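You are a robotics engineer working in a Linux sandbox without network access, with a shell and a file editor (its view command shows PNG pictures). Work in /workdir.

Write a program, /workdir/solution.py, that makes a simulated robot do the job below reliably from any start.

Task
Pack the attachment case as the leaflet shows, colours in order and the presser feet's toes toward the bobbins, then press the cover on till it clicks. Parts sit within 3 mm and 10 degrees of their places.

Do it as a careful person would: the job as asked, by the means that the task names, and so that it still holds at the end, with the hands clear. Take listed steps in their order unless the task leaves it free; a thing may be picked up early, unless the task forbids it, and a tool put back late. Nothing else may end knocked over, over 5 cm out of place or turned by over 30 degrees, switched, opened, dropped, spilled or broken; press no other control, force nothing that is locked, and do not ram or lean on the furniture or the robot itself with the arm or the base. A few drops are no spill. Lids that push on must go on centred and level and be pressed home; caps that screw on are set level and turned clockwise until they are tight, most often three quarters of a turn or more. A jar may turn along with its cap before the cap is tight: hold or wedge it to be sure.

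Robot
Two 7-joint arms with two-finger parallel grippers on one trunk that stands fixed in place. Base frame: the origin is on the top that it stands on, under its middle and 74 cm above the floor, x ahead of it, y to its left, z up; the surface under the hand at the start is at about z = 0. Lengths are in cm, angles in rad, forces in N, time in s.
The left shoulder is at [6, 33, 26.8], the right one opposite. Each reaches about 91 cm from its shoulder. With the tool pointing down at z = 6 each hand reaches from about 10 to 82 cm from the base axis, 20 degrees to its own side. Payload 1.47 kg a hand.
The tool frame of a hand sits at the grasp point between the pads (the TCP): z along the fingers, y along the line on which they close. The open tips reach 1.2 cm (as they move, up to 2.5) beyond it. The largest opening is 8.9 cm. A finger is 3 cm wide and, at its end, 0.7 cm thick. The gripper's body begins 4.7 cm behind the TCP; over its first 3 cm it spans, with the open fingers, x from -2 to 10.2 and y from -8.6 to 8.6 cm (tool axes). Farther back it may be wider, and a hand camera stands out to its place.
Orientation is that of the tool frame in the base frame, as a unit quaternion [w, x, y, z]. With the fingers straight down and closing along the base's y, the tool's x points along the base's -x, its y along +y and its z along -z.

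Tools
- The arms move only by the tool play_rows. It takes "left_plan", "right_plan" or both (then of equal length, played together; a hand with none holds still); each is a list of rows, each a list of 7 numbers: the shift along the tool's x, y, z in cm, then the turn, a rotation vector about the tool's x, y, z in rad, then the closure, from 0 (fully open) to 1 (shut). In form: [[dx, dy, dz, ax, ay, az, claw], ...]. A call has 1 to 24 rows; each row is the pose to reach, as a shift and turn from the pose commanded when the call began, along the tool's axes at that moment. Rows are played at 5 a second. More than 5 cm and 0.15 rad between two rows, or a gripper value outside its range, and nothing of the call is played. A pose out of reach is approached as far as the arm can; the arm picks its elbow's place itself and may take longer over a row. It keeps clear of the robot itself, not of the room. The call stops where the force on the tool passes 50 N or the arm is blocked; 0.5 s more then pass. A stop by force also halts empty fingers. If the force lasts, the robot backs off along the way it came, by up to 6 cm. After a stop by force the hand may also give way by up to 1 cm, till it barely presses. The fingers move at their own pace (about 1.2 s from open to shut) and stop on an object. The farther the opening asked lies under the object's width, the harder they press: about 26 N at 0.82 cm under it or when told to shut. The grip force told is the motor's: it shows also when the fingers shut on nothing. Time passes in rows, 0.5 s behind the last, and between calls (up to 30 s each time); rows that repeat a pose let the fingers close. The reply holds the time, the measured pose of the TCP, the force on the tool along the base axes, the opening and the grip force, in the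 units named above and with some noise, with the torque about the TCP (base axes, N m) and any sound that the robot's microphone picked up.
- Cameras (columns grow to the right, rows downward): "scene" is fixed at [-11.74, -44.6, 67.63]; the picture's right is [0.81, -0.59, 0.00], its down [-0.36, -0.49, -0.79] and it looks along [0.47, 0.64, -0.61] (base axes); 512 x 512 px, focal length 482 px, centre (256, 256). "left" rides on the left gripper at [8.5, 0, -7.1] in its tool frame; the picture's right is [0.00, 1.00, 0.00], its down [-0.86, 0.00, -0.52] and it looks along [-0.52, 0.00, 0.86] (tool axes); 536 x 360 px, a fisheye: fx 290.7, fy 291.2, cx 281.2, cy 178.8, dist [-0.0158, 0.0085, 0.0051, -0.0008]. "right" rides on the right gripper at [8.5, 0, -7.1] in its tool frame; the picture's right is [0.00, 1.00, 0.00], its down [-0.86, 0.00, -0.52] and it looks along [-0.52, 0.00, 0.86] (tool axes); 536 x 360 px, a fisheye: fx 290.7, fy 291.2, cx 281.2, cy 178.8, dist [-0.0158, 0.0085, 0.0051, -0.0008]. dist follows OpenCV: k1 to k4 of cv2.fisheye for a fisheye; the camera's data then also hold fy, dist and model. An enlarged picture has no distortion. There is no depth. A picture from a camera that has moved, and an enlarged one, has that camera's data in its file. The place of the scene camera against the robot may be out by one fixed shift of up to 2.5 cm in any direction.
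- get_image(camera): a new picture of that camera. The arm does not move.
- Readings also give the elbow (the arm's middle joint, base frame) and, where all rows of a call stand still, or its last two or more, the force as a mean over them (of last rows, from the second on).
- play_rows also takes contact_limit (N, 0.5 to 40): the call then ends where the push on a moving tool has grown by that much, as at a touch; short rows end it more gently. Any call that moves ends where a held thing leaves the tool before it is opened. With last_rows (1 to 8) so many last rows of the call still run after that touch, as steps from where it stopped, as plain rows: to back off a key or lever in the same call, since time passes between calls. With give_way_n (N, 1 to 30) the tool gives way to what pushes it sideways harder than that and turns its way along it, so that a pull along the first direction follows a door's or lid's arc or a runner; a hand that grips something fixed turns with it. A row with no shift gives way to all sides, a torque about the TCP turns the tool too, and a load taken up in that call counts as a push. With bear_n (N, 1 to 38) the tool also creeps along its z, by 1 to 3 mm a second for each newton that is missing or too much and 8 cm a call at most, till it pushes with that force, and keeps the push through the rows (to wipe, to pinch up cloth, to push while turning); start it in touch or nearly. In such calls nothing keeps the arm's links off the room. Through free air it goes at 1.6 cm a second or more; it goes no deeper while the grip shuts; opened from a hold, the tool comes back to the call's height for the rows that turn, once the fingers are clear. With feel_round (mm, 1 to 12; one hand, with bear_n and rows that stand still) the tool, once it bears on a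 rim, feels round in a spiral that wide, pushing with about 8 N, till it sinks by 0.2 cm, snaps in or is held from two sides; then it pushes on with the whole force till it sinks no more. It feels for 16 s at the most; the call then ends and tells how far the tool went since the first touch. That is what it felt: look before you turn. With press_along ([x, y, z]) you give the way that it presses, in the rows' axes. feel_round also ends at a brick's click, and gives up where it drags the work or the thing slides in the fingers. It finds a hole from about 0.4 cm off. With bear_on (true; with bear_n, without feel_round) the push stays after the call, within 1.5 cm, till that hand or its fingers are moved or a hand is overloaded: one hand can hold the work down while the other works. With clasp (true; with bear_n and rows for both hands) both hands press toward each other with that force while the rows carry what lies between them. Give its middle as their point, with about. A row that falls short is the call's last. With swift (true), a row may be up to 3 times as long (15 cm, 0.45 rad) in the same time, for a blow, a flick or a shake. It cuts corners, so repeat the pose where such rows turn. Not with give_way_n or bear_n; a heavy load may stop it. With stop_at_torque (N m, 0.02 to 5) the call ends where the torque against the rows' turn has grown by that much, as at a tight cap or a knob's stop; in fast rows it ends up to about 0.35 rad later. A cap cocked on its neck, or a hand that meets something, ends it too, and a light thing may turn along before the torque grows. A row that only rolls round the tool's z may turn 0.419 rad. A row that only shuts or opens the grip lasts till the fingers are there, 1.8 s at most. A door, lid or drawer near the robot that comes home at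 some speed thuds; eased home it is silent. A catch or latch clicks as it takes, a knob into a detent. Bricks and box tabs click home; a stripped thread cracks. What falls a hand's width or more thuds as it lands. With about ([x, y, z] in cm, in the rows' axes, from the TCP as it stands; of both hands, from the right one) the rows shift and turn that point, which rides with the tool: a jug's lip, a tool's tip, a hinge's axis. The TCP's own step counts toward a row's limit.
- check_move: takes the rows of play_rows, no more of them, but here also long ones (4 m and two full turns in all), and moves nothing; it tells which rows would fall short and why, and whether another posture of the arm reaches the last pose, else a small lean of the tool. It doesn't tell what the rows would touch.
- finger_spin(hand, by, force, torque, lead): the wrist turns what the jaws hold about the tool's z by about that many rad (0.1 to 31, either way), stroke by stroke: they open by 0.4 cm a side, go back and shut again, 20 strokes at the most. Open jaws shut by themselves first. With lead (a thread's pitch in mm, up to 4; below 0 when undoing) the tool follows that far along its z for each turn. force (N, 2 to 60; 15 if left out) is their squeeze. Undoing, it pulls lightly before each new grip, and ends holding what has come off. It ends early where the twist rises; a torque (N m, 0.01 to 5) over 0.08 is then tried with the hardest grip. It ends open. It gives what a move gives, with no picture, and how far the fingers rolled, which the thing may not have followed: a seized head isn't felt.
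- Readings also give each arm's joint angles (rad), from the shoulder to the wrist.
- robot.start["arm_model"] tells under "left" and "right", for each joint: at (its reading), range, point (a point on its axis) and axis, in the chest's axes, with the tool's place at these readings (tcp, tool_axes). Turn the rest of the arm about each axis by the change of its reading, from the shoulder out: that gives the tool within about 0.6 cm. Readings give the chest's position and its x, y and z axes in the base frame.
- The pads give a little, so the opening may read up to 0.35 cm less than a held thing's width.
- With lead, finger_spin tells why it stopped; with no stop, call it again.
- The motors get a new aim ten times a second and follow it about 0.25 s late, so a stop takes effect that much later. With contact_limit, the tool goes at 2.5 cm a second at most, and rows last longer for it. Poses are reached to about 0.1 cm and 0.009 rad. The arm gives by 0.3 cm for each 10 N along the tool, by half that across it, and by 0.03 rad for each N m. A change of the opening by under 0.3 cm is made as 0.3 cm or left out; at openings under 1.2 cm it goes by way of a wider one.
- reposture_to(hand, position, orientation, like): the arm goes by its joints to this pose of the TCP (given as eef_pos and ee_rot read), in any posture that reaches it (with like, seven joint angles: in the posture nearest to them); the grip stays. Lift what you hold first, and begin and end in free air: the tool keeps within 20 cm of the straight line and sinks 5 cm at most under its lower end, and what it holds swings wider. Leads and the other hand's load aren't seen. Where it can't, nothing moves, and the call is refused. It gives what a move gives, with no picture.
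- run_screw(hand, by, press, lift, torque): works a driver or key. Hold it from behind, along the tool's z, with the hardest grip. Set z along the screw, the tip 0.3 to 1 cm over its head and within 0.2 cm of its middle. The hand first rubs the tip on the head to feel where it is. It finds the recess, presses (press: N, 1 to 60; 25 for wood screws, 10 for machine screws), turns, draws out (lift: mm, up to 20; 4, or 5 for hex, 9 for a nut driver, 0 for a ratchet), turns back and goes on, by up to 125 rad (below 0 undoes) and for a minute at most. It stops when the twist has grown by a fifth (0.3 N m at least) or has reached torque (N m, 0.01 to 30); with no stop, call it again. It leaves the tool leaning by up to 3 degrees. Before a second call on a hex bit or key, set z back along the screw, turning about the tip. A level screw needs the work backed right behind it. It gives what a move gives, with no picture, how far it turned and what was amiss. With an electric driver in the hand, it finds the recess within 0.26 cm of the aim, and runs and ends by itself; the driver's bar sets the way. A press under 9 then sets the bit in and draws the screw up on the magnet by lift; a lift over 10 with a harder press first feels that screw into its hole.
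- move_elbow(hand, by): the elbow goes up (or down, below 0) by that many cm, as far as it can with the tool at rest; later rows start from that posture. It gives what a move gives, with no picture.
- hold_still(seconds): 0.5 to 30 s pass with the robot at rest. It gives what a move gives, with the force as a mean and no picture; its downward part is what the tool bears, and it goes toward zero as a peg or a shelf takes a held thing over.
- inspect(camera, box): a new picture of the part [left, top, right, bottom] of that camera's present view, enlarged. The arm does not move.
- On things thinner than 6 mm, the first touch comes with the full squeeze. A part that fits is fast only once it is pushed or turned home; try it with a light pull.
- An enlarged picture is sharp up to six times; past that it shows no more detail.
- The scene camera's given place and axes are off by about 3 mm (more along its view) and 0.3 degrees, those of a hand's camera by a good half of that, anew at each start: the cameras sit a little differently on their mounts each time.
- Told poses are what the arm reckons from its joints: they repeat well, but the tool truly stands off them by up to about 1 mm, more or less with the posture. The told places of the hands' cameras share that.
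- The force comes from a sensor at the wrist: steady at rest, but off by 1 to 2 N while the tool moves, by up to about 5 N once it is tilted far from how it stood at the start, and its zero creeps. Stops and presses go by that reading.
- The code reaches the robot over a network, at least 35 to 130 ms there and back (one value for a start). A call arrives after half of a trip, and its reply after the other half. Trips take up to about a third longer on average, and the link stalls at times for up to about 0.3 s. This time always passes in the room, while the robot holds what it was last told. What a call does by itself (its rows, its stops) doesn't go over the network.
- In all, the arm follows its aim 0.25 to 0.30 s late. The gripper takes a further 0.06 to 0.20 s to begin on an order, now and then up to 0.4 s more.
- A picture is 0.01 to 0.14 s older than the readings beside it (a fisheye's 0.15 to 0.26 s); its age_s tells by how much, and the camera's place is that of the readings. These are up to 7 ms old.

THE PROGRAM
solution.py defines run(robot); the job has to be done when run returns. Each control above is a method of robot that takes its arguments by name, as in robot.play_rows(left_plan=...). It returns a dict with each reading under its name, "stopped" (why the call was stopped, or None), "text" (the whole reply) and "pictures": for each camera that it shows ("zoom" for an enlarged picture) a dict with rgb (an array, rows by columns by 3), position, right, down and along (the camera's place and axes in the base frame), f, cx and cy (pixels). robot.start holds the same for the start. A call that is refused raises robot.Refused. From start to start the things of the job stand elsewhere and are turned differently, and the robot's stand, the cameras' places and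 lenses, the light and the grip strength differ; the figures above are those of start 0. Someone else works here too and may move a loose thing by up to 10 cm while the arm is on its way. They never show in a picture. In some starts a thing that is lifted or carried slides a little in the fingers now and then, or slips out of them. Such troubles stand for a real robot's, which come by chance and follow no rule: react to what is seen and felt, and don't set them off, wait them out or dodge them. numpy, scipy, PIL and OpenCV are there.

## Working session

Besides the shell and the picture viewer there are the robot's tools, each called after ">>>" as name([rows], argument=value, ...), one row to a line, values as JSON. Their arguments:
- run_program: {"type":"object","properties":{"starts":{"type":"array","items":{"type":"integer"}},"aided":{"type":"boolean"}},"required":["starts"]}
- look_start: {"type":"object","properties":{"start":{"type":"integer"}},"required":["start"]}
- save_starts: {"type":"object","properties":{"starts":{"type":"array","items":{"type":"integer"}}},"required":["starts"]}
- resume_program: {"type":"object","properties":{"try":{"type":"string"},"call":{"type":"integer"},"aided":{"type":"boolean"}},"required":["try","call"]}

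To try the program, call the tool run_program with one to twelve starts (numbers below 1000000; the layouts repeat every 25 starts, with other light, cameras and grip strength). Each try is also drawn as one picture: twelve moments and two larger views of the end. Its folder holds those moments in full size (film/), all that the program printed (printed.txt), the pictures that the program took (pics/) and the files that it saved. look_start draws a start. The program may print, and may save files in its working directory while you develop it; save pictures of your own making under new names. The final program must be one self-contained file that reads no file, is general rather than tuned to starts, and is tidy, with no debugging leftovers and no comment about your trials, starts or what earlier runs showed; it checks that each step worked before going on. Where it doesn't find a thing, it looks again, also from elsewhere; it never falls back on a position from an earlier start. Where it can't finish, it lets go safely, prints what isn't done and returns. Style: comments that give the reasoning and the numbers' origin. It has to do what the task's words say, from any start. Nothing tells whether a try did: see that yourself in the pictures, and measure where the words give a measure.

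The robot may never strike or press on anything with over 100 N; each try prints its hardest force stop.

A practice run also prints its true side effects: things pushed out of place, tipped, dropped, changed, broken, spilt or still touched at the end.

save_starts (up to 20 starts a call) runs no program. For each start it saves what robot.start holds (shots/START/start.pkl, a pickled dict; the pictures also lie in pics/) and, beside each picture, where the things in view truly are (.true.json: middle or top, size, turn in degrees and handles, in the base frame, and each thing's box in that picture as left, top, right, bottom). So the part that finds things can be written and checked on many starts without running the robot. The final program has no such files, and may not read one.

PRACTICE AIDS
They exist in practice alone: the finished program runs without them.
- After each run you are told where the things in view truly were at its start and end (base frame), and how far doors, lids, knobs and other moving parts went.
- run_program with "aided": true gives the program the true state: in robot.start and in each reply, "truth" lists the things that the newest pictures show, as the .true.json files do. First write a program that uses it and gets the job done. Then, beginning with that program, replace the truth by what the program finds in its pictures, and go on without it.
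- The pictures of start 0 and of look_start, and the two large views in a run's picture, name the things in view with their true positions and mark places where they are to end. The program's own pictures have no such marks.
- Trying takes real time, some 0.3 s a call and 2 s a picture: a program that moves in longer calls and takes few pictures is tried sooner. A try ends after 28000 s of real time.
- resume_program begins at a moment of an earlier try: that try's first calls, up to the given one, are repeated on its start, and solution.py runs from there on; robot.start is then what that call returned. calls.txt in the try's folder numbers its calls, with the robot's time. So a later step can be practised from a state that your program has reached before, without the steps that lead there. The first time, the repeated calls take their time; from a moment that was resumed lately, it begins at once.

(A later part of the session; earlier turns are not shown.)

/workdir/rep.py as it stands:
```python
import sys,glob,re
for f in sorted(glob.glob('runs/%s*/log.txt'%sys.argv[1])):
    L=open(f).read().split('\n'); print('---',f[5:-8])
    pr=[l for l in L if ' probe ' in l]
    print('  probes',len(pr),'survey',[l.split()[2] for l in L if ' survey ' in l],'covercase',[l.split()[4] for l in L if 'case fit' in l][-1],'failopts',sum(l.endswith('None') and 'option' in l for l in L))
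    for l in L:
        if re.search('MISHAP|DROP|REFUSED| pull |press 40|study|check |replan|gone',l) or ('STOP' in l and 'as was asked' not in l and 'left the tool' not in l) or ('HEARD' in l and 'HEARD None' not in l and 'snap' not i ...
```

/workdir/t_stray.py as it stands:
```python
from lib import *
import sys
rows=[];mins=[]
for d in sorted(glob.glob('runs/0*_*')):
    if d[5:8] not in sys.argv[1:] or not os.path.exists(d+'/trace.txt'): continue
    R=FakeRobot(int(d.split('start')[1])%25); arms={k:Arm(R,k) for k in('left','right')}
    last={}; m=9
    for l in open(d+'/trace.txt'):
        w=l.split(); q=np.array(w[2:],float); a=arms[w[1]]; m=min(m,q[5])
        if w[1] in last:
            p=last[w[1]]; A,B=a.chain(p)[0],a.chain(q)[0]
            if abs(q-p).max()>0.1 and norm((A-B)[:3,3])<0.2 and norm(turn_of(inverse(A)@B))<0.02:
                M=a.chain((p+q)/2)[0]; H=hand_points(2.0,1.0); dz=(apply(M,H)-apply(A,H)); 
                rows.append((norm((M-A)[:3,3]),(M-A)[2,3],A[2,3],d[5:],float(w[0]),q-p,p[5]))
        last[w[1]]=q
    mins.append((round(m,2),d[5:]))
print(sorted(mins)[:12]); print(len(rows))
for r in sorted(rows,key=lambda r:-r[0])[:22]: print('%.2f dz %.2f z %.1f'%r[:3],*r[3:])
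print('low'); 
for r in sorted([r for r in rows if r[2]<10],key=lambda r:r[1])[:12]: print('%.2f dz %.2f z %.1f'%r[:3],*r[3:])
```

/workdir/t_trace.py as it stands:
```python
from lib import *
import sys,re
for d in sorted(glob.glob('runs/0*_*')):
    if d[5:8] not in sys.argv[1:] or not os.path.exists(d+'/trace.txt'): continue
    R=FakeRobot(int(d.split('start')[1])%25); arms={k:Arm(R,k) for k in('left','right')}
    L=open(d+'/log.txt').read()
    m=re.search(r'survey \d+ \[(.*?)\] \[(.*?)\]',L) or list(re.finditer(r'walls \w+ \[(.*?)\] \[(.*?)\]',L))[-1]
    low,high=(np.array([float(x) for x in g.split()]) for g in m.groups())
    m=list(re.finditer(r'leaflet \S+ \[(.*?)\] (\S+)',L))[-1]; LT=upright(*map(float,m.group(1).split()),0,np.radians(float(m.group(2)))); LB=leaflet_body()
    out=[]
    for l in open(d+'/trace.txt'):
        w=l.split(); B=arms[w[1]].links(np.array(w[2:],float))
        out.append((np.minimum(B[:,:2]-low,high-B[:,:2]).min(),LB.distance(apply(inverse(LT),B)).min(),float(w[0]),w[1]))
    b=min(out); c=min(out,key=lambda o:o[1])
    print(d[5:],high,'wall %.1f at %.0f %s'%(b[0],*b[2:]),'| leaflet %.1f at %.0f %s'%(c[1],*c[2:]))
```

```bash
cd /workdir && python rep.py 043 | cut -c1-170; grep -l EMPTY runs/043*/log.txt; grep EMPTY runs/043*/log.txt | head -20
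```

```text
--- 043_start712
  probes 17 survey ['4'] covercase 0.54 failopts 0
--- 043_start713
  probes 15 survey ['4'] covercase 0.56 failopts 2
    289.2 MISHAP gliding foot it is not where it was
    309.1 study gliding foot 2 0.83 at [42.545 -8.368  1.283] lean 0.00 lowest 0.08
--- 043_start714
  probes 16 survey ['4'] covercase 0.57 failopts 4
    247.1 DROP zip foot [22.215 10.748  3.731] 0.24
    248.7 MISHAP zip foot it slipped out of the fingers
    275.6 study zip foot 2 0.86 at [15.868 15.368  0.598] lean 1.64 lowest 0.10
    332.5 study zip foot 2 0.83 at [ 34.264 -16.075   1.139] lean 0.00 lowest -0.07
    381.1 MISHAP gliding foot it is not where it was
    409.7 study gliding foot 2 0.85 at [49.605  3.82   1.344] lean 0.00 lowest 0.14
    434.4 MISHAP gliding foot no way was found to carry it
    483.9 study gliding foot 2 0.83 at [49.705  3.943  1.231] lean 0.00 lowest 0.03
--- 043_start715
  probes 19 survey ['4'] covercase 0.51 failopts 16
--- 043_start716
  probes 25 survey ['4'] covercase 0.55 failopts 16
    267.4 MISHAP gliding foot it is not where it was
    285.0 study gliding foot 2 0.81 at [46.313 29.852  1.251] lean 0.02 lowest 0.03
    530.5 MISHAP orange needle pack it does not go into its seat
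    551.7 study orange needle pack 2 0.84 at [41.029 53.041  0.766] lean 0.01 lowest 0.01
--- 043_start717
  probes 18 survey ['4'] covercase 0.55 failopts 0
--- 043_start718
  probes 17 survey ['4'] covercase 0.54 failopts 1
     93.5 MISHAP red bobbin the jaws did not close on it as they should
    105.7 study red bobbin 2 0.90 at [ 50.316 -10.473   0.423] lean 0.00 lowest -0.03
--- 043_start719
  probes 15 survey ['4'] covercase 0.61 failopts 0
--- 043_start720
  probes 16 survey ['4'] covercase 0.58 failopts 0
--- 043_start721
  probes 17 survey ['4'] covercase 0.52 failopts 0
--- 043_start722
  probes 25 survey ['4'] covercase 0.53 failopts 0
    363.7 MISHAP hemming foot it does not go into its seat
    386.7 study hemming foot 2 0.81 at [19.953 11.453  1.208] lean 0.00 lowest 0.00
--- 043_start723
  probes 15 survey ['5'] covercase 0.60 failopts 6
    130.6 DROP yellow bobbin [ 46.765 -35.621   3.517] 1.23
    132.1 MISHAP yellow bobbin it slipped out of the fingers
    150.1 study yellow bobbin 2 0.93 at [ 50.696 -38.96    0.412] lean 0.01 lowest -0.05
    340.6 DROP bobbin case [ 31.4   -36.7     3.411] 1.53
    342.0 MISHAP bobbin case it slipped out of the fingers
    358.9 study bobbin case 2 0.80 at [ 33.686 -39.334   0.563] lean 3.12 lowest -0.15
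    409.9 study bobbin case 2 0.59 at [ 36.95  -39.341   1.015] lean 1.53 lowest -0.15
    459.2 study bobbin case 2 0.76 at [ 43.29  -43.2     0.737] lean 0.01 lowest 0.03
```

```bash
cd /workdir && python t_trace.py 043 | tail -30; python t_stray.py 043 | tail -30
```

```text
043_start712 [64. 78.] wall 12.8 at 397 right | leaflet 11.1 at 116 right
043_start713 [69.  83.5] wall 15.8 at 381 right | leaflet 12.0 at 289 left
043_start714 [63.5 87.5] wall 7.1 at 605 right | leaflet 7.3 at 434 right
043_start715 [73.5 88.5] wall 13.8 at 580 right | leaflet 11.6 at 287 left
043_start716 [68.5 83. ] wall 16.3 at 53 left | leaflet 7.8 at 120 right
043_start717 [74.  87.5] wall 12.3 at 92 left | leaflet 7.9 at 92 left
043_start718 [74.  88.5] wall 7.6 at 291 right | leaflet 10.6 at 364 left
043_start719 [69.  83.5] wall 11.8 at 464 right | leaflet 9.8 at 356 right
043_start720 [74.  83.5] wall 10.9 at 296 right | leaflet 9.3 at 398 left
043_start721 [73.5 48. ] wall 9.0 at 178 right | leaflet 9.0 at 262 right
043_start722 [73.5 88.5] wall 10.8 at 417 right | leaflet 8.9 at 422 right
043_start723 [74. 48.] wall 9.1 at 66 left | leaflet 6.7 at 387 right
0.43 dz -0.37 z 11.1 043_start714 565.5 [ 0.187 -0.064 -0.275  0.018  0.215 -0.049 -0.117] 1.101
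0.43 dz -0.40 z 11.2 043_start718 335.0 [ 0.184 -0.02  -0.304 -0.002  0.248 -0.014 -0.12 ] 1.164
0.42 dz -0.37 z 7.3 043_start717 85.5 [-0.219 -0.069  0.3    0.014 -0.25  -0.056  0.141] 1.0
0.41 dz -0.38 z 11.0 043_start716 106.4 [-0.246 -0.021  0.327 -0.001 -0.234 -0.009  0.136] 1.037
0.41 dz -0.37 z 12.0 043_start712 475.0 [ 0.217 -0.014 -0.269 -0.021  0.27   0.075 -0.152] 0.433
0.39 dz -0.37 z 15.4 043_start718 260.4 [ 0.26  -0.067 -0.323  0.007  0.209 -0.021 -0.133] 0.963
0.38 dz -0.34 z 7.3 043_start717 86.7 [-0.2   -0.013  0.262 -0.003 -0.211 -0.003  0.124] 0.944
0.38 dz -0.35 z 11.1 043_start714 184.0 [ 0.332 -0.021 -0.37   0.     0.202 -0.009 -0.136] 0.88
0.38 dz -0.34 z 18.9 043_start715 429.1 [ 0.174 -0.051 -0.279  0.     0.197 -0.017 -0.096] 1.22
0.37 dz -0.34 z 7.3 043_start720 84.6 [-0.351 -0.019  0.364  0.002 -0.188 -0.011  0.13 ] 0.735
0.36 dz -0.33 z 11.0 043_start720 290.9 [-0.262 -0.021  0.321  0.005 -0.208 -0.014  0.131] 0.962
0.35 dz -0.33 z 11.1 043_start714 376.8 [ 0.17  -0.019 -0.276  0.002  0.223 -0.016 -0.11 ] 1.157
0.34 dz -0.33 z 15.3 043_start714 69.3 [ 0.285 -0.048 -0.31  -0.017  0.145  0.064 -0.09 ] 0.597
0.34 dz -0.32 z 15.1 043_start714 68.2 [ 0.228 -0.087 -0.254 -0.021  0.214  0.066 -0.143] 0.531
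0.34 dz -0.30 z 7.4 043_start720 363.4 [ 0.272 -0.053 -0.293  0.007  0.185 -0.027 -0.131] 0.764
0.34 dz -0.31 z 11.0 043_start715 582.0 [-0.244 -0.048  0.295  0.007 -0.189 -0.028  0.12 ] 0.96
0.34 dz -0.29 z 7.3 043_start722 196.8 [ 0.26  -0.043 -0.279  0.002  0.181 -0.021 -0.122] 0.787
low
0.46 dz -0.41 z 7.6 043_start712 329.7 [ 0.156 -0.018 -0.305  0.     0.281 -0.016 -0.117] 1.194
0.45 dz -0.39 z 7.3 043_start720 83.5 [-0.321 -0.081  0.346  0.015 -0.225 -0.045  0.158] 0.78
0.42 dz -0.37 z 7.3 043_start717 85.5 [-0.219 -0.069  0.3    0.014 -0.25  -0.056  0.141] 1.0
0.37 dz -0.34 z 7.3 043_start720 84.6 [-0.351 -0.019  0.364  0.002 -0.188 -0.011  0.13 ] 0.735
0.38 dz -0.34 z 7.3 043_start717 86.7 [-0.2   -0.013  0.262 -0.003 -0.211 -0.003  0.124] 0.944
0.34 dz -0.30 z 7.3 043_start721 174.9 [-0.224 -0.017  0.267  0.005 -0.197 -0.014  0.124] 0.876
0.34 dz -0.30 z 7.4 043_start720 363.4 [ 0.272 -0.053 -0.293  0.007  0.185 -0.027 -0.131] 0.764
0.34 dz -0.29 z 7.3 043_start722 196.8 [ 0.26  -0.043 -0.279  0.002  0.181 -0.021 -0.122] 0.787
0.32 dz -0.28 z 7.3 043_start713 88.7 [-0.292 -0.043  0.302  0.007 -0.164 -0.02   0.117] 0.723
0.30 dz -0.27 z 7.8 043_start722 294.6 [-0.227 -0.017  0.26   0.006 -0.171 -0.015  0.11 ] 0.86
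0.28 dz -0.25 z 7.7 043_start722 293.3 [-0.23  -0.058  0.276  0.008 -0.208 -0.037  0.134] 0.897
0.27 dz -0.24 z 7.3 043_start723 122.7 [-0.227 -0.016  0.26  -0.002 -0.183 -0.005  0.12 ] 0.846
```

```bash
cd /workdir && awk '$1>480 && $1<600' runs/043_start716/log.txt | cut -c1-190 | head -70
```

```text
 481.2 in seat bobbin case 82 0.92 0.05 
 481.2 == orange needle pack [42.61 19.95  0.74]
 482.7 option left orange needle pack cost 6.1 w 4.80 1.4 lean 0.00 put 0.00 twists -2.45 0.27 goal [35.4 24.9  1.3] 23
 489.0 pick fit 83 0.87 [-0.014  0.114 -0.028] -0.0
 494.4 gripped 4.81 [-0.04  -0.074  0.047] [-0.4  1.   0.2]
 494.4 carry 26 top 4.5
 501.1 case fit 84 0.81 [30.954 18.553  0.015] [0.    0.003 0.   ]
 501.1 held fit 85 0.84 [-0.016 -0.04   0.007] [ 0.002  0.003 -0.001]
 504.6 probe orange needle pack short 0.23 side [-0.006 -0.007] [-0.9  0.8  0.3]
 506.0 case fit 86 0.80 [30.974 18.523  0.035] [0.001 0.003 0.002]
 506.0 held fit 87 0.88 [-0.019 -0.016  0.007] [ 0.002  0.003 -0.002]
 509.5 probe orange needle pack short 0.24 side [-0.03   0.017] [-0.7  1.2  0.1]
 510.9 case fit 88 0.79 [31.009 18.515  0.058] [-0.001  0.004  0.003]
 510.9 held fit 89 0.89 [-0.021 -0.016  0.007] [ 0.002  0.003 -0.002]
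 514.6 probe orange needle pack short 0.22 side [ 0.01  -0.009] [-0.5  0.8 -0.1]
 516.1 case fit 90 0.80 [30.968 18.522 -0.004] [0.001 0.003 0.002]
 516.1 held fit 91 0.88 [-0.023 -0.016  0.008] [ 0.002  0.004 -0.002]
 519.5 probe orange needle pack short 0.28 side [-0.021 -0.034] [-0.4  0.4 -0.1]
 520.9 case fit 92 0.80 [30.989 18.562  0.03 ] [-0.     0.002  0.002]
 520.9 held fit 93 0.85 [-0.022 -0.014  0.006] [ 0.002  0.002 -0.001]
 524.3 probe orange needle pack short 0.26 side [ 0.001 -0.004] [ 0.   1.3 -0.2]
 525.7 case fit 94 0.81 [30.971 18.53   0.018] [-0.001  0.003  0.   ]
 525.7 held fit 95 0.86 [-0.023 -0.039  0.007] [ 0.002  0.003 -0.001]
 529.1 probe orange needle pack short 0.25 side [-0.029 -0.008] [-0.6  0.8  0.2]
 530.5 MISHAP orange needle pack it does not go into its seat
 537.0 set down [ 0.028 -0.026 -0.061] lean 0.00 fall -0.07
 540.2 == orange needle pack False
 543.9 speck [41.  53.5  0.8] oil bottle 0.28 seam guide 0.02 orange needle pack 0.90 orange needle pack 0.92
 543.9 clutter 5 (array([ 28., -76.,   0.]), array([ 48., -44.,  27.]))
 551.7 study orange needle pack 2 0.84 at [41.029 53.041  0.766] lean 0.01 lowest 0.01
 551.7 == orange needle pack [41.03 53.04  0.75]
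 551.7 option left orange needle pack cost 3.4 w 4.80 1.4 lean 0.00 put 0.00 twists -0.01 0.27 goal [35.4 24.9  1.2] 10
 556.6 pick fit 100 0.86 [-0.045 -0.054 -0.009] 0.01
 561.8 gripped 4.81 [-0.014  0.014  0.039] [-0.3  1.2  0.2]
 561.8 carry 16 top 6.7
 565.9 case fit 101 0.82 [30.965 18.534  0.037] [-0.001  0.002  0.002]
 565.9 held fit 102 0.82 [ 0.013 -0.049  0.011] [ 0.     0.007 -0.001]
 570.0 probe orange needle pack short -0.00 side [ 0.003 -0.008] [-0.6  1.3  0.6]
 573.0 in seat orange needle pack 103 1.03 0.10 
 573.0 == purple needle pack [30.82  2.12  0.75]
 575.7 elbow left 0.20 0.00 [ 0.564 -0.372 -0.319] [ 0.255 -0.354  0.009] [ 0.046 -0.017 -0.003]
 575.7 option left purple needle pack cost 1.3 w 2.20 1.4 lean 0.00 put 0.00 twists 0.99 2.02 goal [35.4 18.7  1.2] 12
 579.1 pick fit 104 0.82 [-0.104  0.038 -0.022] 0.0
 584.3 gripped 2.18 [-0.021 -0.038 -0.013] [-0.6  0.6  0.3]
 584.3 carry 15 top 4.3
 588.2 case fit 105 0.75 [30.843 18.488 -0.05 ] [-0.002  0.005 -0.002]
 588.2 held fit 106 0.85 [-0.029 -0.014  0.002] [-0.001  0.004  0.001]
 592.0 probe purple needle pack short 0.05 side [0.07  0.033] [-0.6  1.2  0.6]
 594.8 in seat purple needle pack 107 1.00 0.08 
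 594.8 == oil bottle [32.21 -8.04  2.14]
 596.6 option left oil bottle cost 0.3 w 2.60 1.4 lean 0.00 put 0.00 twists 1.53 1.16 goal [34.8 11.5  1.2] 13
```

```bash
cd /workdir && awk '$1>318 && $1<420' runs/043_start722/log.txt | cut -c1-190 | head -60
```

```text
 320.1 elbow right 0.38 0.00 [0.916 0.881 0.34 ] [1.107 0.859 0.012] [-0.01   0.064  0.017]
 320.1 option right hemming foot cost 1.9 w 1.00 1.4 lean 0.00 put 0.00 twists -0.68 0.49 goal [35.8 24.   1.2] 19
 325.0 pick fit 65 0.84 [-0.145 -0.912 -0.007] -0.01
 330.3 gripped 1.01 [ 0.013 -0.046 -0.   ] [-0.3  0.4 -0.2]
 330.3 carry 18 top 4.2
 334.8 case fit 66 0.89 [36.004 23.542  0.036] [ 0.003  0.    -0.003]
 334.8 held fit 67 0.52 [0.028 0.007 0.458] [0.    0.063 0.002]
 337.7 probe hemming foot short 0.84 side [0.062 0.067] [-0.6  0.6 -0.3]
 338.9 case fit 68 0.89 [36.05  23.551  0.023] [ 0.002 -0.002 -0.001]
 338.9 held fit 69 0.51 [-0.011  0.007  0.513] [-0.004 -0.024  0.004]
 342.6 probe hemming foot short 0.33 side [ 0.018 -0.026] [-0.4  1.  -0.3]
 344.0 case fit 70 0.90 [36.011 23.602  0.039] [ 0.004 -0.     0.001]
 344.0 held fit 71 0.56 [-0.007  0.009  0.403] [ 0.002 -0.005 -0.   ]
 347.3 probe hemming foot short 0.43 side [0.005 0.042] [-0.7  0.4  0.8]
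 348.7 case fit 72 0.90 [36.042 23.499 -0.037] [ 0.003  0.003 -0.   ]
 348.7 held fit 73 0.53 [-0.017  0.013  0.424] [ 0.001 -0.024 -0.002]
 352.1 probe hemming foot short 0.40 side [0.026 0.032] [-0.4  0.7  0.1]
 353.6 case fit 74 0.89 [36.031 23.559  0.093] [ 0.003 -0.002  0.   ]
 353.6 held fit 75 0.54 [-0.031  0.012  0.469] [ 0.    -0.055 -0.002]
 357.3 probe hemming foot short 0.31 side [-0.038 -0.026] [-0.1  0.7 -0.2]
 358.8 case fit 76 0.90 [36.035 23.52  -0.018] [ 0.003 -0.    -0.001]
 358.8 held fit 77 0.53 [-0.009  0.009  0.467] [ 0.002 -0.007  0.001]
 362.3 probe hemming foot short 0.37 side [-0.04   0.018] [-0.4  0.8  0.1]
 363.7 MISHAP hemming foot it does not go into its seat
 368.5 set down [-0.046 -0.035  0.845] lean 0.01 fall 0.83
 371.7 == hemming foot False
 372.7 rollout failed ('room', array([51.5, 24.5,  2.1, 39.7, 26.8]), array([7., 7., 7., 7., 7.]))
 372.7 rollout failed ('room', array([51.5, 24.5,  2.1, 39.7, 26.8]), array([7., 7., 7., 7., 7.]))
 372.7 rollout failed ('room', array([51. , 24.5,  2.1, 39.7, 26.8]), array([7., 7., 7., 7., 7.]))
 372.7 rollout failed ('room', array([47.4, 24.5,  2. , 37.1, 26.8]), array([7., 7., 7., 7., 7.]))
 372.7 rollout failed ('room', array([51. , 24.5,  2.1, 39.7, 26.8]), array([7., 7., 7., 7., 7.]))
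 372.7 rollout failed ('room', array([47.4, 24.5,  2. , 37.1, 26.8]), array([7., 7., 7., 7., 7.]))
 372.7 rollout failed ('room', array([51.5, 24.5,  2.2, 39.7, 26.8]), array([7., 7., 7., 7., 7.]))
 372.7 rollout failed ('room', array([51.5, 24.5,  1.8, 39.7, 26.8]), array([7., 7., 7., 7., 7.]))
 372.7 rollout failed ('room', array([51.5, 24.5,  2.2, 39.7, 26.8]), array([7., 7., 7., 7., 7.]))
 372.7 rollout failed ('room', array([51.5, 24.5,  1.8, 39.7, 26.8]), array([7., 7., 7., 7., 7.]))
 372.7 no route right [20.1 10.5 11.1] [16.7 15.4 19.2] [ 0.941  0.138  0.319  2.248 -0.054  0.77   0.031]
 375.4 speck [20.5 11.5  0.8] bobbin case 0.06 orange needle pack 0.32 oil bottle 0.28 seam guide 0.14 hemming foot 0.75 hemming foot 0.77
 375.4 clutter 8 (array([ 32., -75.,   0.]), array([ 64., -39.,  27.]))
 375.4 rollout failed ('room', array([49.2, 25.3,  6.8, 40.2, 26.8]), array([7., 7., 7., 7., 7.]))
 386.7 study hemming foot 2 0.81 at [19.953 11.453  1.208] lean 0.00 lowest 0.00
 386.7 == hemming foot [19.95 11.45  1.2 ]
 386.7 option right hemming foot cost 1.7 w 1.00 1.4 lean 0.00 put 0.00 twists 0.01 0.49 goal [35.8 24.   1.2] 9
 393.0 pick fit 82 0.82 [ 0.018 -0.01  -0.011] -0.0
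 398.6 gripped 1.01 [ 0.031  0.033 -0.019] [-0.1  0.7 -0.2]
 398.6 carry 12 top 4.2
 401.9 case fit 83 0.90 [35.954 23.532 -0.035] [ 0.001 -0.    -0.001]
 401.9 held fit 84 0.86 [-0.025  0.011  0.001] [-0.002 -0.001  0.001]
 406.1 probe hemming foot short -0.03 side [ 0.025 -0.004] [0.  0.6 0.1]
 408.9 in seat hemming foot 85 0.98 0.03 
 408.9 == bobbin case [62.74 -6.71  0.78]
 410.4 option right bobbin case cost 3.0 w 2.30 1.4 lean 0.00 put 0.00 twists 2.43 0.48 goal [31.6 16.1  1.2] 23
 416.6 pick fit 86 0.79 [-0.175 -0.09  -0.019] -3.14
```

```bash
cd /workdir && cat src/i_job.py
```

```text
# ----------------------------------------------------------------------------
# The job
# ----------------------------------------------------------------------------

SQUEEZE = 0.8  # asked under a part's width, this gives the full 26 N
PATIENCE = 24  # steps for one thing; one that lands upside down after a slip takes about eight


class Job:
    def __init__(self, robot):
        self.arms = [Arm(robot, name) for name in ("left", "right")]
        _ST["arms"] = self.arms  # DBG
        self.scout = Scout(self.arms)
        self.room, self.planner = self.scout.room, Planner(self.scout)
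        self.parts, self.cover, self.case = self.scout.parts, self.scout.cover, self.scout.case
        self.load = None  # the plan whose part is in the hand
        self.blocked = None  # the part for which a neighbour was taken away; it has to go first
        self.reviewed = False

    def begin(self):
        tag("start")  # DBG
        for arm in self.arms:
            chart = Chart(arm.view(arm.robot.start["pictures"][arm.name]))
            arm.go(shifted(arm.T, (HIGH - arm.T[2, 3]) * EZ), 4.5)
            arm.unwind()
            self.room.allow_for(arm)
            self.room.take_in(chart)
        # The scene camera's place may be 2.5 cm out, and it looks at a slant.
        scene = self.arms[0].robot.start["pictures"]["scene"]
        camera = pose(scene["position"])
        camera[:3, :3] = np.transpose([scene["right"], scene["down"], scene["along"]])
        self.room.widen(Chart(View(scene, camera)), 7)
        self.scout.survey()

    def work(self):
        """Takes step after step, each chosen from what is known by then."""
        while (thing := self.next_thing()) is not None:
            thing.steps += 1
            try:
                self.step(thing)
            except Mishap as trouble:
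                print(f"{thing.name}: {trouble}")
                log("MISHAP", thing.name, trouble)  # DBG
                self.recover(thing)

    def next_thing(self):
        due = sorted((part for part in self.parts if not part.packed), key=lambda part: part is not self.blocked)
        due = due or [self.cover]
        if self.case.T is None:
            due = [self.case]
        return next((thing for thing in due if not thing.packed and thing.steps < PATIENCE), None)

    def step(self, thing):
        log("==", thing.name, thing.T is not None and thing.place.round(2))  # DBG
        if thing.T is None:
            self.look_for(thing)
        elif thing is self.cover and self.scout.covered():
            self.shift_cover()
        elif thing is self.cover and not self.reviewed:
            self.scout.review()
            self.reviewed = all(part.packed for part in self.parts)
        elif choice := self.planner.to_seat(thing):
            self.move(choice, self.seat)
        else:
            # No one grip does it: it lies on its side, in a tight place, or out of the packing arm's reach.
            self.move(self.planner.to_table(thing) or self.make_room(thing), self.set_down)

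    def look_for(self, thing):
        if not self.scout.search(thing):
            # It may have been taken for another part, so those are looked for afresh; three rounds are enough.
            for part in self.parts:
                if not part.packed and part.hue == thing.hue:
                    part.lose()
            thing.steps += PATIENCE // 3
            print(f"{thing.name}: it was not found")

    def shift_cover(self):
        """A cover that fell into its seat only needs pressing; else it is taken off, and the parts are checked anew."""
        choice = self.planner.to_table(self.cover) or self.make_room(self.cover)
        # With one side on the foam a corner is 0.57 cm up.
        if self.scout.off_seat(self.cover, self.cover.T) > 0.45:
            self.move(choice, self.set_down)
        elif plan := self.pick(*choice):
            self.cover.packed = self.press(plan.arm)
            if not self.cover.packed:
                raise Mishap("it does not click home")
            self.release(plan, LOOSE, 3.5)

    def make_room(self, part):
        for neighbour in self.planner.in_the_way(part):
            if choice := self.planner.to_table(neighbour):
                # It may lean on the neighbour, so it is looked at afresh.
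                self.blocked = part
                part.lose()
                return choice
        part.lose()
        part.steps += PATIENCE // 8
        raise Mishap("no arm can take it where it lies")

    def recover(self, thing):
        """Empties the hand, and looks whether things round the thing are still as they were."""
        self.reviewed = False
        for arm in self.arms:
            # One that found no way round the case tries again; more may be known of the room by now.
            arm.calibrated &= arm.mount is not MOUNT
        try:
            if self.load:
                self.put_away(self.load)
            if thing.T is not None:
                for arm in islice(self.scout.visit(self.scout.around(thing.place * (1, 1, 0), 30)), 1):
                    self.scout.look_round(arm, [])
        except Mishap as trouble:
            print(f"{thing.name}: {trouble}")
            log("MISHAP in recovery", thing.name, trouble)  # DBG

    # --- taking, carrying and setting down

    def move(self, choice, let_go):
        plan = self.pick(*choice)
        if plan:
            self.bring(plan)
            let_go(plan)

    def pick(self, plan, way):
        """Takes hold of the part; returns the plan with the grip as it came out, or None to plan anew."""
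        arm, part, grip, _ = plan
        part.tries.append((part.place, arm, part.T @ grip.tool))
        arm.asked = min(grip.width + grip.spare, OPEN)
        arm.sweep(way)
        arm.raise_elbow()
        before, T = part.T, self.scout.see_again(arm, part)
        if T is None:
            part.lose()
            raise Mishap("it is not where it was")
        part.T, take = T, T @ grip.tool
        if norm(turn_of(inverse(before) @ T)) > 0.35 or self.planner.crowding(take, arm.asked, [part]) == np.inf:
            log("replan")  # DBG
            return None
        arm.go(backed(take, HOVER - 1))
        if arm.feel(take, 0.5, 5):
            arm.go(backed(take, HOVER))
            raise Mishap("the fingers met something on their way down")
        arm.set_gap(grip.width - SQUEEZE)
        log("gripped", arm.gap, (inverse(take) @ arm.T)[:3, 3], arm.force)  # DBG
        # The pads give, so the opening reads about 1 mm under the width.
        if abs(arm.gap + 0.1 - grip.width) > 0.4:
            self.release(plan, grip.spare, HOVER)
            part.lose()
            raise Mishap("the jaws did not close on it as they should")
        part.packed = False
        self.reviewed &= part is self.cover
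        # The jaws have drawn it to their middle, and square if they close on flat sides.
        tool = grip.tool @ pose((inverse(take) @ arm.T)[:3, 3] * (1, 0, 1))
        self.load = plan._replace(grip=grip._replace(tool=tool))
        return self.load

    def loaded(self, move, *arguments):
        """Makes a move, and goes on only if the jaws are still held apart by their load."""
        arm, part, grip, _ = self.load
        try:
            return move(*arguments)
        finally:
            part.T = arm.T @ inverse(grip.tool)
            if arm.gap < grip.width - 0.6 or "left the tool" in (arm.stopped or ""):
                log("DROP", part.name, part.place, arm.gap)  # DBG
                self.load = None
                part.lose()
                arm.set_gap(grip.width + LOOSE)
                raise Mishap("it slipped out of the fingers")

    def bring(self, plan):
        way = self.planner.carry(plan, plan.arm.T, plan.arm.joints)
        if way is None:
            raise Mishap("no way was found to carry it")
        log("carry", len(way), "top %.1f" % (max(T[2, 3] for T in way) - plan.arm.T[2, 3]))  # DBG
        self.loaded(plan.arm.sweep, way)

    def release(self, plan, spare, back):
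        self.load = None
        plan.arm.set_gap(plan.grip.width + spare)
        plan.arm.go(backed(plan.arm.T, back), 1.2)

    def set_down(self, plan):
        arm, part, grip, goal = plan
        self.loaded(arm.feel, shifted(goal @ grip.tool, -0.3 * EZ), 0.2, 3)
        log("set down", (part.T - goal)[:3, 3], "lean %.2f" % lean_of(part.T), "fall %.2f" % part.body.lowest(part.T))  # DBG
        part.stops.append(part.place)
        if part.standing and abs(part.body.lowest(part.T)) < 0.3:
            part.T = upright(*part.T[:2, 3], 0, yaw_of(part.T))
        else:
            part.lose()
        self.release(plan, SPARES[0], HOVER)

    def put_away(self, plan):
        """Sets the load down on a free place or, if there is no way to one, on what is under it."""
        arm, part, grip, _ = plan
        places = self.planner.free_places(arm, part) if self.case.T is not None else []
        goals = self.planner.table_goals(arm, part, grip, places)
        for _, away in sorted(self.planner.gives(arm, part, grip, goals), key=first):
            if way := self.planner.carry(away, arm.T, arm.joints):
                self.loaded(arm.sweep, way)
                self.set_down(away)
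                break
        else:
            self.loaded(arm.feel, shifted(arm.T, -part.body.lowest(part.T) * EZ), 0.3, 3)
            self.release(plan, LOOSE, HOVER)
        # It may have sat otherwise in the fingers than was thought.
        part.lose()

    # --- into the seat

    def seat(self, plan):
        """Feels the load down into its seat, anew from a fresh look if it lands on the rim, and lets go."""
        arm, part, _, goal = plan
        on_case = inverse(self.case.T) @ self.scout.seat_for(part, goal)
        # How far above its seat a thing meets the peg's tip, the pocket's rim or, for the cover, the foam's edge.
        rim = (PEG_TOP if part.on_peg else FOAM_TOP) - part.seat[2, 3]
        nudge = 0.15 if part is self.cover else POCKET_PLAY
        # The arm's scatter alone lands it on the rim now and then; only later tries assume that the look is off.
        for x, y in ((0, 0), (0, 0), (-1, 0), (1, 0), (0, -1), (0, 1)):
            held = self.look_at_seat(plan._replace(goal=self.case.T @ on_case))
            target = self.case.T @ on_case @ inverse(held) @ pose((x * nudge, y * nudge, 0))
            if part is self.cover:
                # It is put in line while its rim is still above the oil bottle's tip.
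                self.loaded(arm.go, shifted(target, 4.8 * EZ))
            self.loaded(arm.go, shifted(target, (rim + 0.3) * EZ))
            self.loaded(arm.feel, shifted(target, -0.4 * EZ), 0.1, 2.5)
            # One picture tells the case's height to 0.5 mm, the arm knows the table's to 0.3 mm.
            short = arm.T[2, 3] - target[2, 3] + 0.7 * self.case.T[2, 3]
            log("probe", part.name, "short %.2f" % short, "side", (arm.T - target)[:2, 3], arm.force)  # DBG
            if short < rim / 2 and (part is not self.cover or self.press(arm)):
                break
            self.loaded(arm.go, self.planner.over(plan._replace(goal=self.case.T @ on_case)), 1.0)
        else:
            raise Mishap("it does not go into its seat")
        part.T = self.case.T @ on_case
        self.release(plan, LOOSE, 3.5)
        if part is self.cover:
            part.packed = True
            return
        tag(("after", part.name, part.T))  # DBG
        if not self.scout.in_seat(part, arm.zoom(part.place, 3.5)):
            self.scout.study(part)

    def look_at_seat(self, plan):
        """Finds the case, and the load's pose in the tool frame, from one stand: so the arm's errors cancel."""
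        arm, part, grip, goal = plan
        tag(("seat", part.name, inverse(grip.tool)))  # DBG
        view = arm.zoom(goal[:3, 3], 14 if part is self.cover else 8)
        view.screens.append((part.shape, part.T))
        # The cover's two tinted walls leave only about half of the case's edges to be seen.
        least, exact = (0.28, False) if part is self.cover else (0.45, True)
        if not self.scout.fit_case(view, self.case.T, least, exact):
            self.loaded(arm.go, shifted(arm.T, 12 * EZ))
            if not self.scout.find_case(arm, arm.look()):
                # Until the hand is empty, the case's last place is the best guess of what to keep off.
                self.put_away(plan)
                self.case.lose()
            raise Mishap("the case is not where it was")
        # With few of its edges in view the case's distance is unsure. The arm's own error in height is under 0.7 mm.
        ray, height = goal[:3, 3] - view.eye, self.case.T[2, 3]
        self.scout.set_case(shifted(self.case.T, (np.clip(height, -0.07, 0.07) - height) * ray / ray[2]))
        tag(("held", part.name, inverse(grip.tool)))  # DBG
        if part is not self.cover:
            view = arm.zoom(part.place, 3)
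        del view.screens[1:]
        pads = arm.T @ pose((0, 0, tip_reach(grip.width) - 0.6))
        spin = 0.1 if part.round and part.alike else 0.004
        # As gripped it can only be off along the pads; slid in them it is lower, and may be tipped. One picture
        # tells the two apart only by the size, so the second has to fit clearly better, the more so if it isn't lower.
        along, lower = (0.15, 0.08, 0.01, 0.004, 0.006, spin), (0.012, 0.08, 0.4, 0.004, 0.15, spin)
        gripped = [fit(part.shape, shifted(part.T, x * pads[:3, 0]), [view], along, 0.08, pads)
                   for x in (0, -0.12, 0.12)]
        slid = [fit(part.shape, shifted(part.T, -z * EZ), [view], lower, 0.1, pads) for z in (0, 0.2, 0.45)]
        fits = [(0, T) for T in gripped] + [(0.03 if (part.T - T)[2, 3] > 0.13 else 0.08, T) for T in slid]
        score, T = max(((support(part.shape, T, view) - handicap, T) for handicap, T in fits), key=first)
        D = inverse(pads) @ T @ inverse(part.T) @ pads  # DBG
        log("held fit", view.n, "%.2f" % score, D[:3, 3], turn_of(D))  # DBG
        # Of the cover's faint rim, which is half of its edges, little may show.
        if score < (0.38 if part is self.cover else 0.45) or lean_of(T) > 0.15:
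            raise Mishap("it has turned in the fingers")
        return inverse(arm.T) @ T

    @staticmethod
    def press(arm):
        """Whether the cover is fast after pressing."""
        arm.heard = ""
        # Push fits take up to 45 N. The arm's lag adds 7 N to a limit, so the second press passes that.
        for newtons in (28, 40):
            # The arm gives by up to 0.5 cm for each 10 N, and the fingers slide until their tips bear on the top.
            arm.feel(shifted(arm.T, -2.8 * EZ), 0.15, newtons)
            log("press", newtons, arm.T[:3, 3], arm.force, arm.heard, arm.stopped)  # DBG
            if "snap" in arm.heard or "click" in arm.heard:
                return True
        # One that was home already doesn't click. A light pull tells: the cover weighs 1 N, with the full case 7 N.
        arm.go(shifted(arm.T, 0.6 * EZ), 0.2)
        fast = arm.force[2] < -4
        log("pull", arm.force)  # DBG
        arm.feel(shifted(arm.T, -1.0 * EZ), 0.1, 2.5)
        return fast

    def finish(self):
        """Lets go of what is held, and takes both hands up and aside."""
        for arm in self.arms:
            try:
                if self.load:
                    self.put_away(self.load)
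                self.room.rise(arm)
                self.room.park(arm)
            except Mishap as trouble:
                print(f"{arm.name} arm: {trouble}")


def run(robot):
    job = Job(robot)
    try:
        job.begin()
        job.work()
    except Mishap as trouble:
        print("Given up:", trouble)
    job.finish()
    undone = [part.name for part in job.parts if not part.packed] + ["cover"] * (not job.cover.packed)
    print("Not done: " + ", ".join(undone) if undone else "All parts are packed, and the cover has clicked home.")
```

```bash
cd /workdir && cat lib.py | head -60; echo ------; cat t_held2.py | head -50; echo -----; cat src/c_things.py
```

```text
import os
os.environ["OMP_NUM_THREADS"]=os.environ["OPENBLAS_NUM_THREADS"]="1"
import glob
for f in sorted(glob.glob('/workdir/src/[a-y]_*.py')): exec(compile(open(f).read(),f,'exec'))
from dev import load,truth,montage,pickle,json
_a=0.5428
M0=pose((8.5,0,-7.1));M0[:3,:3]=np.array([[0,1,0],[-np.cos(_a),0,-np.sin(_a)],[-np.sin(_a),0,np.cos(_a)]]).T
def mkview(p,fix=np.eye(4)):
    T=pose(p['tp']);T[:3,:3]=p['tR']
    V=View(p,T@M0@fix,[(gripper_shape(p.get('gap',8.9)),T)]);V.tool=T
    return V
def draw(V,items,gain=1.4):
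    im=np.clip(V.image*gain,0,255).astype(np.uint8).copy()
    for S,T in items:
        P,uv,n,w=V.edges_of(S,T)
        if not len(P): continue
        sl=np.hypot(1.0,0.015*V.scale_at(T[:3,3]));o,st=V.nearest_edges(uv,n,sl);g=st*np.exp(-(o/sl)**2/2)
        for (u,v),a,b in zip(uv,g,w): cv2.circle(im,(int(u*16+.5),int(v*16+.5)),20 if b>.3 else 10,(255,0,0) if a<.3 else (0,255,255),-1,cv2.LINE_AA,4)
    return im
def pics(run):
    out=[];f=open(f'/workdir/runs/{run}/z.pkl','rb')
    while True:
        try:p=pickle.load(f)
        except EOFError:break
        p['rgb']=cv2.imdecode(p.pop('png'),1);out.append(p)
    return out
def pv(p,mount=None):
    V=View(p,p['T']@(p['mount'] if mount is None else mount),[(gripper_shape(p['gap']),p['T'])]);V.tool=p['T'];V.n=p['n'];return V
def log(*a):pass
def tag(*a):pass
def trace(*a):pass
np.set_printoptions(suppress=True,linewidth=200,precision=3)
class FakeRobot:
    def __init__(s,n): s.start=load(n)
_ST={'arms':[]}
------
from lib import *
import sys,re,collections
parts={p.name:p for p in job_parts()}; S=collections.defaultdict(list); ims=[]
for d in sorted(glob.glob('runs/0*')):
    if d[5:8] not in sys.argv[1:] or not os.path.exists(d+'/z.pkl'): continue
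    seen=set()
    for p in pics(d[5:]):
        t=p['tag']
        if isinstance(t,tuple) and t[0]=='held' and 'pack' in t[1] and (t[1],t[2].tobytes()) not in seen:
            seen.add((t[1],t[2].tobytes())); part=parts[t[1]]; V=pv(p); T0=p['T']@t[2]; pads=p['T']@pose((0,0,tip_reach(p['gap'])-0.6)); out=[]
            for sp in ((0.15,0.08,0.01,0.004,0.006,0.004),(0.15,0.08,0.15,0.004,0.006,0.004),(0.15,0.08,0.15,0.02,0.05,0.02)):
                T=fit(part.shape,T0,[V],sp,0.08,pads); D=inverse(pads)@T@inverse(T0)@pads; out+=[*D[:3,3],*turn_of(D),support(part.shape,T,V)]
                if len(out)==7 and len(ims)<6 and (len(ims)<4)==(p['gap']>4): ims.append(draw(V,[(part.shape,T)],1.2))
            S[t[1],round(p['gap'])].append(out)
for k,v in S.items():
    v=np.array(v); print(k,len(v)); print(np.median(v,0).reshape(3,7)); print(v.std(0).reshape(3,7))
montage(ims,3,'v.png')
-----


# ----------------------------------------------------------------------------
# The things of the job. All sizes are measured from enlarged hand-camera views.
# ----------------------------------------------------------------------------

FOAM_TOP, POCKET_FLOOR, PEG_TOP, BASE_TOP = 1.57, 1.22, 2.5, 1.0
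POCKET_PLAY = 0.06  # between a part and each wall of its pocket


def bobbin_shape():
    shape = Shape(0.1)
    shape.lathe((1.043, 0, SHARP), (1.043, 0.9, SHARP))
    for z, face in ((0, -1), (0.9, 1)):
        shape.ring(0, 0, 0.31, z, (-1, 0), (0, face))
    return shape


def foot_shape(width, length):
    """A sole with a needle slot in its toe (toward -y) and a forked shank near its heel."""
    shape = Shape(0.1)
    y, slot, fork = length / 2 - 0.85, 0.105, 0.175
    shape.block(0, 0, width, length, 0, 0.4, 0.09)
    shape.rim(0, y, 0.8, 1.0, 2.4, EZ, 0.055)
    shape.posts(0, y, 0.8, 1.0, 0.4, 2.4, 0.055)
    shape.box(0, y, 0.8, 1.0, 0.4, 1.5)
    shape.rim(0, y, 0.8, 2 * fork, 1.5, EZ, shows=SHARP)
    for side in (-1, 1):
        shape.box(0, y + side * (0.5 + fork) / 2, 0.8, 0.5 - fork, 1.5, 2.4)
        shape.line((-0.4, y + side * fork, 2.4), (0.4, y + side * fork, 2.4), -side * EY, EZ, shows=SHARP)
        for other in (-1, 1):
            prong = (0.4 * other, y + side * fork)
            shape.line((*prong, 1.5), (*prong, 2.4), -side * EY, other * EX, shows=SHARP)
            z = 0.2 + 0.2 * other
            shape.line((side * slot, -length / 2, z), (side * slot, -0.21, z), -side * EX, other * EZ, shows=SHARP)
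    return shape


def bobbin_case_shape():
    shape = Shape(0.1)
    shape.lathe((1.15, 0.1, SHARP), (1.15, 1.06, OUTLINE), (0.95, 1.36, SHARP))
    shape.block(0, 0, 1.8, 0.5, 1.36, 1.48, 0.04)
    return shape


def pack_shape():
    shape = Shape(0.12)
    shape.block(0, 0, 4.8, 2.2, 0, 1.5, 0.07)
    return shape


def oil_shape():
    shape = Shape(0.12)
    shape.lathe((1.3, 0.1, SHARP), (1.3, 2.4, SHARP), (0.65, 3.0, INNER), (0.65, 3.6, OUTLINE), (0.2, 4.2, SHARP))
    return shape


def guide_shape():
    shape = Shape(0.1)
    shape.block(0, 0, 1.9, 3.4, 0, 0.57, 0.09)
    shape.block(0, 0, 1.2, 2.6, 0.57, 1.6, 0.11)
    shape.rim(0, 0, 1.2, 2.6, 0.57, EZ, shows=INNER)
    return shape


def handle_shape():
    """The cover's handle, in the cover's frame."""
    shape = Shape(0.15)
    shape.block(0, 0, 6.9, 1.58, 5.2, 7.0, 0.29)
    shape.rim(0, 0, 6.9, 1.58, 5.22, -EZ, 0.29)
    return shape


def cover_shape():
    """Of the clear shell only the top's rim shows well, and it hides nothing."""
    shape = Shape(0.5)
    shape.rim(0, 0, 20.16, 13.85, 5.2, EZ, shows=SHARP)
    shape.include(handle_shape(), 0, 0, 0)
    return shape


def leaflet_shape():
    """An A3 card that leans back by 27 degrees, from the middle of its foot; its prop ends 19.3 cm behind."""
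    shape = Shape(1.0)
    top, front = np.array([0, 13.5, 26.5]), unit(np.array([0, -26.5, 13.5]))
    for end, out in ((0 * top, -unit(top)), (top, unit(top))):
        shape.line(end - 21 * EX, end + 21 * EX, front, out, shows=SHARP)
    for side in (-1, 1):
        shape.line(side * 21 * EX, top + side * 21 * EX, front, side * EX, shows=SHARP)
    return shape


def leaflet_body():
    """The leaflet as a stair of boxes, 0.3 cm too large for the error of its pose."""
    shape = Shape(1.0)
    for z in np.arange(0, 27, 1.5):
        front = z * 13.5 / 26.5 - 0.3
        shape.box(0, (front + 19.6) / 2, 42.6, 19.6 - front, z, z + 1.5)
    return shape


def case_shape(parts, contents):
    """The case with the edges of those seats that are still empty and, if asked for, of the parts in the others."""
    shape = Shape(0.5)
    shape.block(0, 0, 21, 14.6, 0, BASE_TOP, 0.12)
    shape.rim(0, 0, 19.6, 13.2, FOAM_TOP, EZ, shows=OUTLINE)
    shape.step = 0.25
    for part in parts:
        x, y, z = part.seat[:3, 3]
        half = np.array(part.shape.solids[0][3:5]) + POCKET_PLAY
        if part.packed:
            if contents:
                # Their edges are sampled three times as densely as the case's.
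                shape.include(part.shape, x, y, z, 0.3, FOAM_TOP - 0.01)
        elif part.on_peg:
            shape.ring(x, y, 0.157, PEG_TOP, (1, 1), (0, 1))
        else:
            # A pale floor shows against the dark foam: up to the near rim, and to the foot of the far wall.
            for z, shows in ((FOAM_TOP, OUTLINE), (POCKET_FLOOR, INNER)):
                if part.round:
                    shape.ring(x, y, half[0], z, (-1, 0), (0, 1), shows)
                else:
                    shape.rim(x, y, *2 * half, z, EZ, hole=True, shows=shows)
    return shape


class Part:
    """A thing of the job, and what is known of where it is: its pose T, or None.

    seat: its place in the case's frame (x to the robot's right, y away from it).
    alike: the turn about z after which it looks the same; 0 for any.
    holds: (direction in which the jaws may close, width there); 'None' is any direction.
    pinch: the point between the fingertips, in its own frame.
    hue: of its colour, in degrees; None for bare metal and black.
    shown: how far toward the camera it is held from the fingers' middle, lest they hide it.
    """

    def __init__(self, name, shape, seat, alike, holds, pinch, hue=None, shown=0.0):
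        self.name, self.shape, self.body, self.seat = name, shape, shape, pose(seat)
        self.alike, self.holds, self.pinch, self.hue, self.shown = alike, holds, np.array(pinch, float), hue, shown
        self.round = any(direction is None for direction, _ in holds)
        self.on_peg = seat[2] == FOAM_TOP  # bobbins: they have no upside
        self.lettered = name.endswith("pack")
        self.T, self.merit, self.packed = None, 0.0, False
        self.last_seen, self.steps, self.tries, self.stops = None, 0, [], []

    @property
    def middle(self):
        return np.mean(self.body.bounds, 0)

    @property
    def place(self):
        return apply(self.T, self.middle)

    @property
    def standing(self):
        return lean_of(self.T) < 0.06

    def lose(self):
        if self.merit == 1:
            self.last_seen = self.place
        self.T, self.merit, self.packed = None, 0.0, False

    def failures(self):
        """The (arm, tool pose) pairs with which it was to be taken from where it still is."""
        return [(arm, tool) for place, arm, tool in self.tries if norm(place - self.place) < 2]

    def aligned(self, T, like):
        """Of the poses that look the same as T, the one whose yaw is nearest to that of like."""
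        turn = yaw_of(inverse(T) @ like)
        return T @ pose(turn=(self.alike * round(turn / self.alike) if self.alike else turn) * EZ)


def job_parts():
    """The parts in the leaflet's order, with the seats that it shows for them."""
    parts = []
    for i, (colour, hue) in enumerate((("red", 0), ("yellow", 50), ("green", 140), ("blue", 220))):
        parts.append(Part(colour + " bobbin", bobbin_shape(), (-7.5 + 3.6 * i, -4.5, FOAM_TOP), 0,
                          [(None, 2.1)], (0, 0, 0.2), hue))
    for name, x, size, hue in (("zip", -7.7, (1.1, 3.6), None), ("gliding", -4.1, (1.6, 3.0), None),
                               ("hemming", -0.5, (2.2, 2.5), 42)):
        parts.append(Part(name + " foot", foot_shape(*size), (x, -0.2, POCKET_FLOOR), 2 * PI,
                          [(PI / 2, 1.0), (0, 0.8)], (0, size[1] / 2 - 0.85, 0.9), hue, 0.8))
    for y in (-4.3, -0.3):
        parts.append(Part("bobbin case", bobbin_case_shape(), (7.4, y, POCKET_FLOOR), PI,
                          [(None, 2.3)], (0, 0, 0.5)))
    for colour, x, hue in (("orange", -6.4, 25), ("purple", -0.2, 290)):
        parts.append(Part(colour + " needle pack", pack_shape(), (x, 4.4, POCKET_FLOOR), PI,
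                          [(PI / 2, 2.2), (0, 4.8)], (0, 0, 0.55), hue))
    parts.append(Part("oil bottle", oil_shape(), (7.0, 4.0, POCKET_FLOOR), 0, [(None, 2.6)], (0, 0, 0.7), 50))
    parts.append(Part("seam guide", guide_shape(), (3.4, -0.2, POCKET_FLOOR), PI,
                      [(0, 1.2), (PI / 2, 2.6)], (0, 0, 0.75), None, 0.7))
    return parts


def job_cover():
    cover = Part("cover", cover_shape(), (0, 0, BASE_TOP), PI, [(PI / 2, 1.6), (0, 6.9)], (0, 0, 5.4), 220)
    cover.body = Shape(1)
    cover.body.box(0, 0, 20.4, 14, 0, 5.2)
    cover.body.box(0, 0, 6.9, 1.6, 5.2, 7.0)
    return cover


def job_case(parts):
    case = Part("case", Shape(1), (0, 0, 0), 2 * PI, [], (0, 0, 0))
    case.body.box(0, 0, 21, 14.6, 0, BASE_TOP)
    case.body.box(0, 0, 19.6, 13.2, 0, FOAM_TOP)
    for part in parts:
        if part.on_peg:
            case.body.cone(*part.seat[:2, 3], 0.27, 0.27, FOAM_TOP, PEG_TOP)
    return case


def tip_reach(gap):
    """How far the fingertips reach beyond the TCP: they swing on 5.5 cm links, 1.24 when open."""
    return 1.24 + np.sqrt(5.5 ** 2 - (gap / 2 - 0.9) ** 2) - 4.204


def gripper_shape(gap):
    """Fingertips, fingers, knuckles and body in the tool frame."""
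    shape, tip = Shape(1), tip_reach(gap)
    finger = (3, 0.75, tip - 1.25, tip), (3, 1.4, tip - 4, tip - 1.25), (3.4, 4.2, -4.7, tip - 4)
    for side, (width, thick, z0, z1) in product((-1, 1), finger):
        shape.box(0, side * (gap + thick) / 2, width, thick, z0, z1)
    shape.box(0, 0, 7, 10.4, -12, -4.7)
    return shape
```

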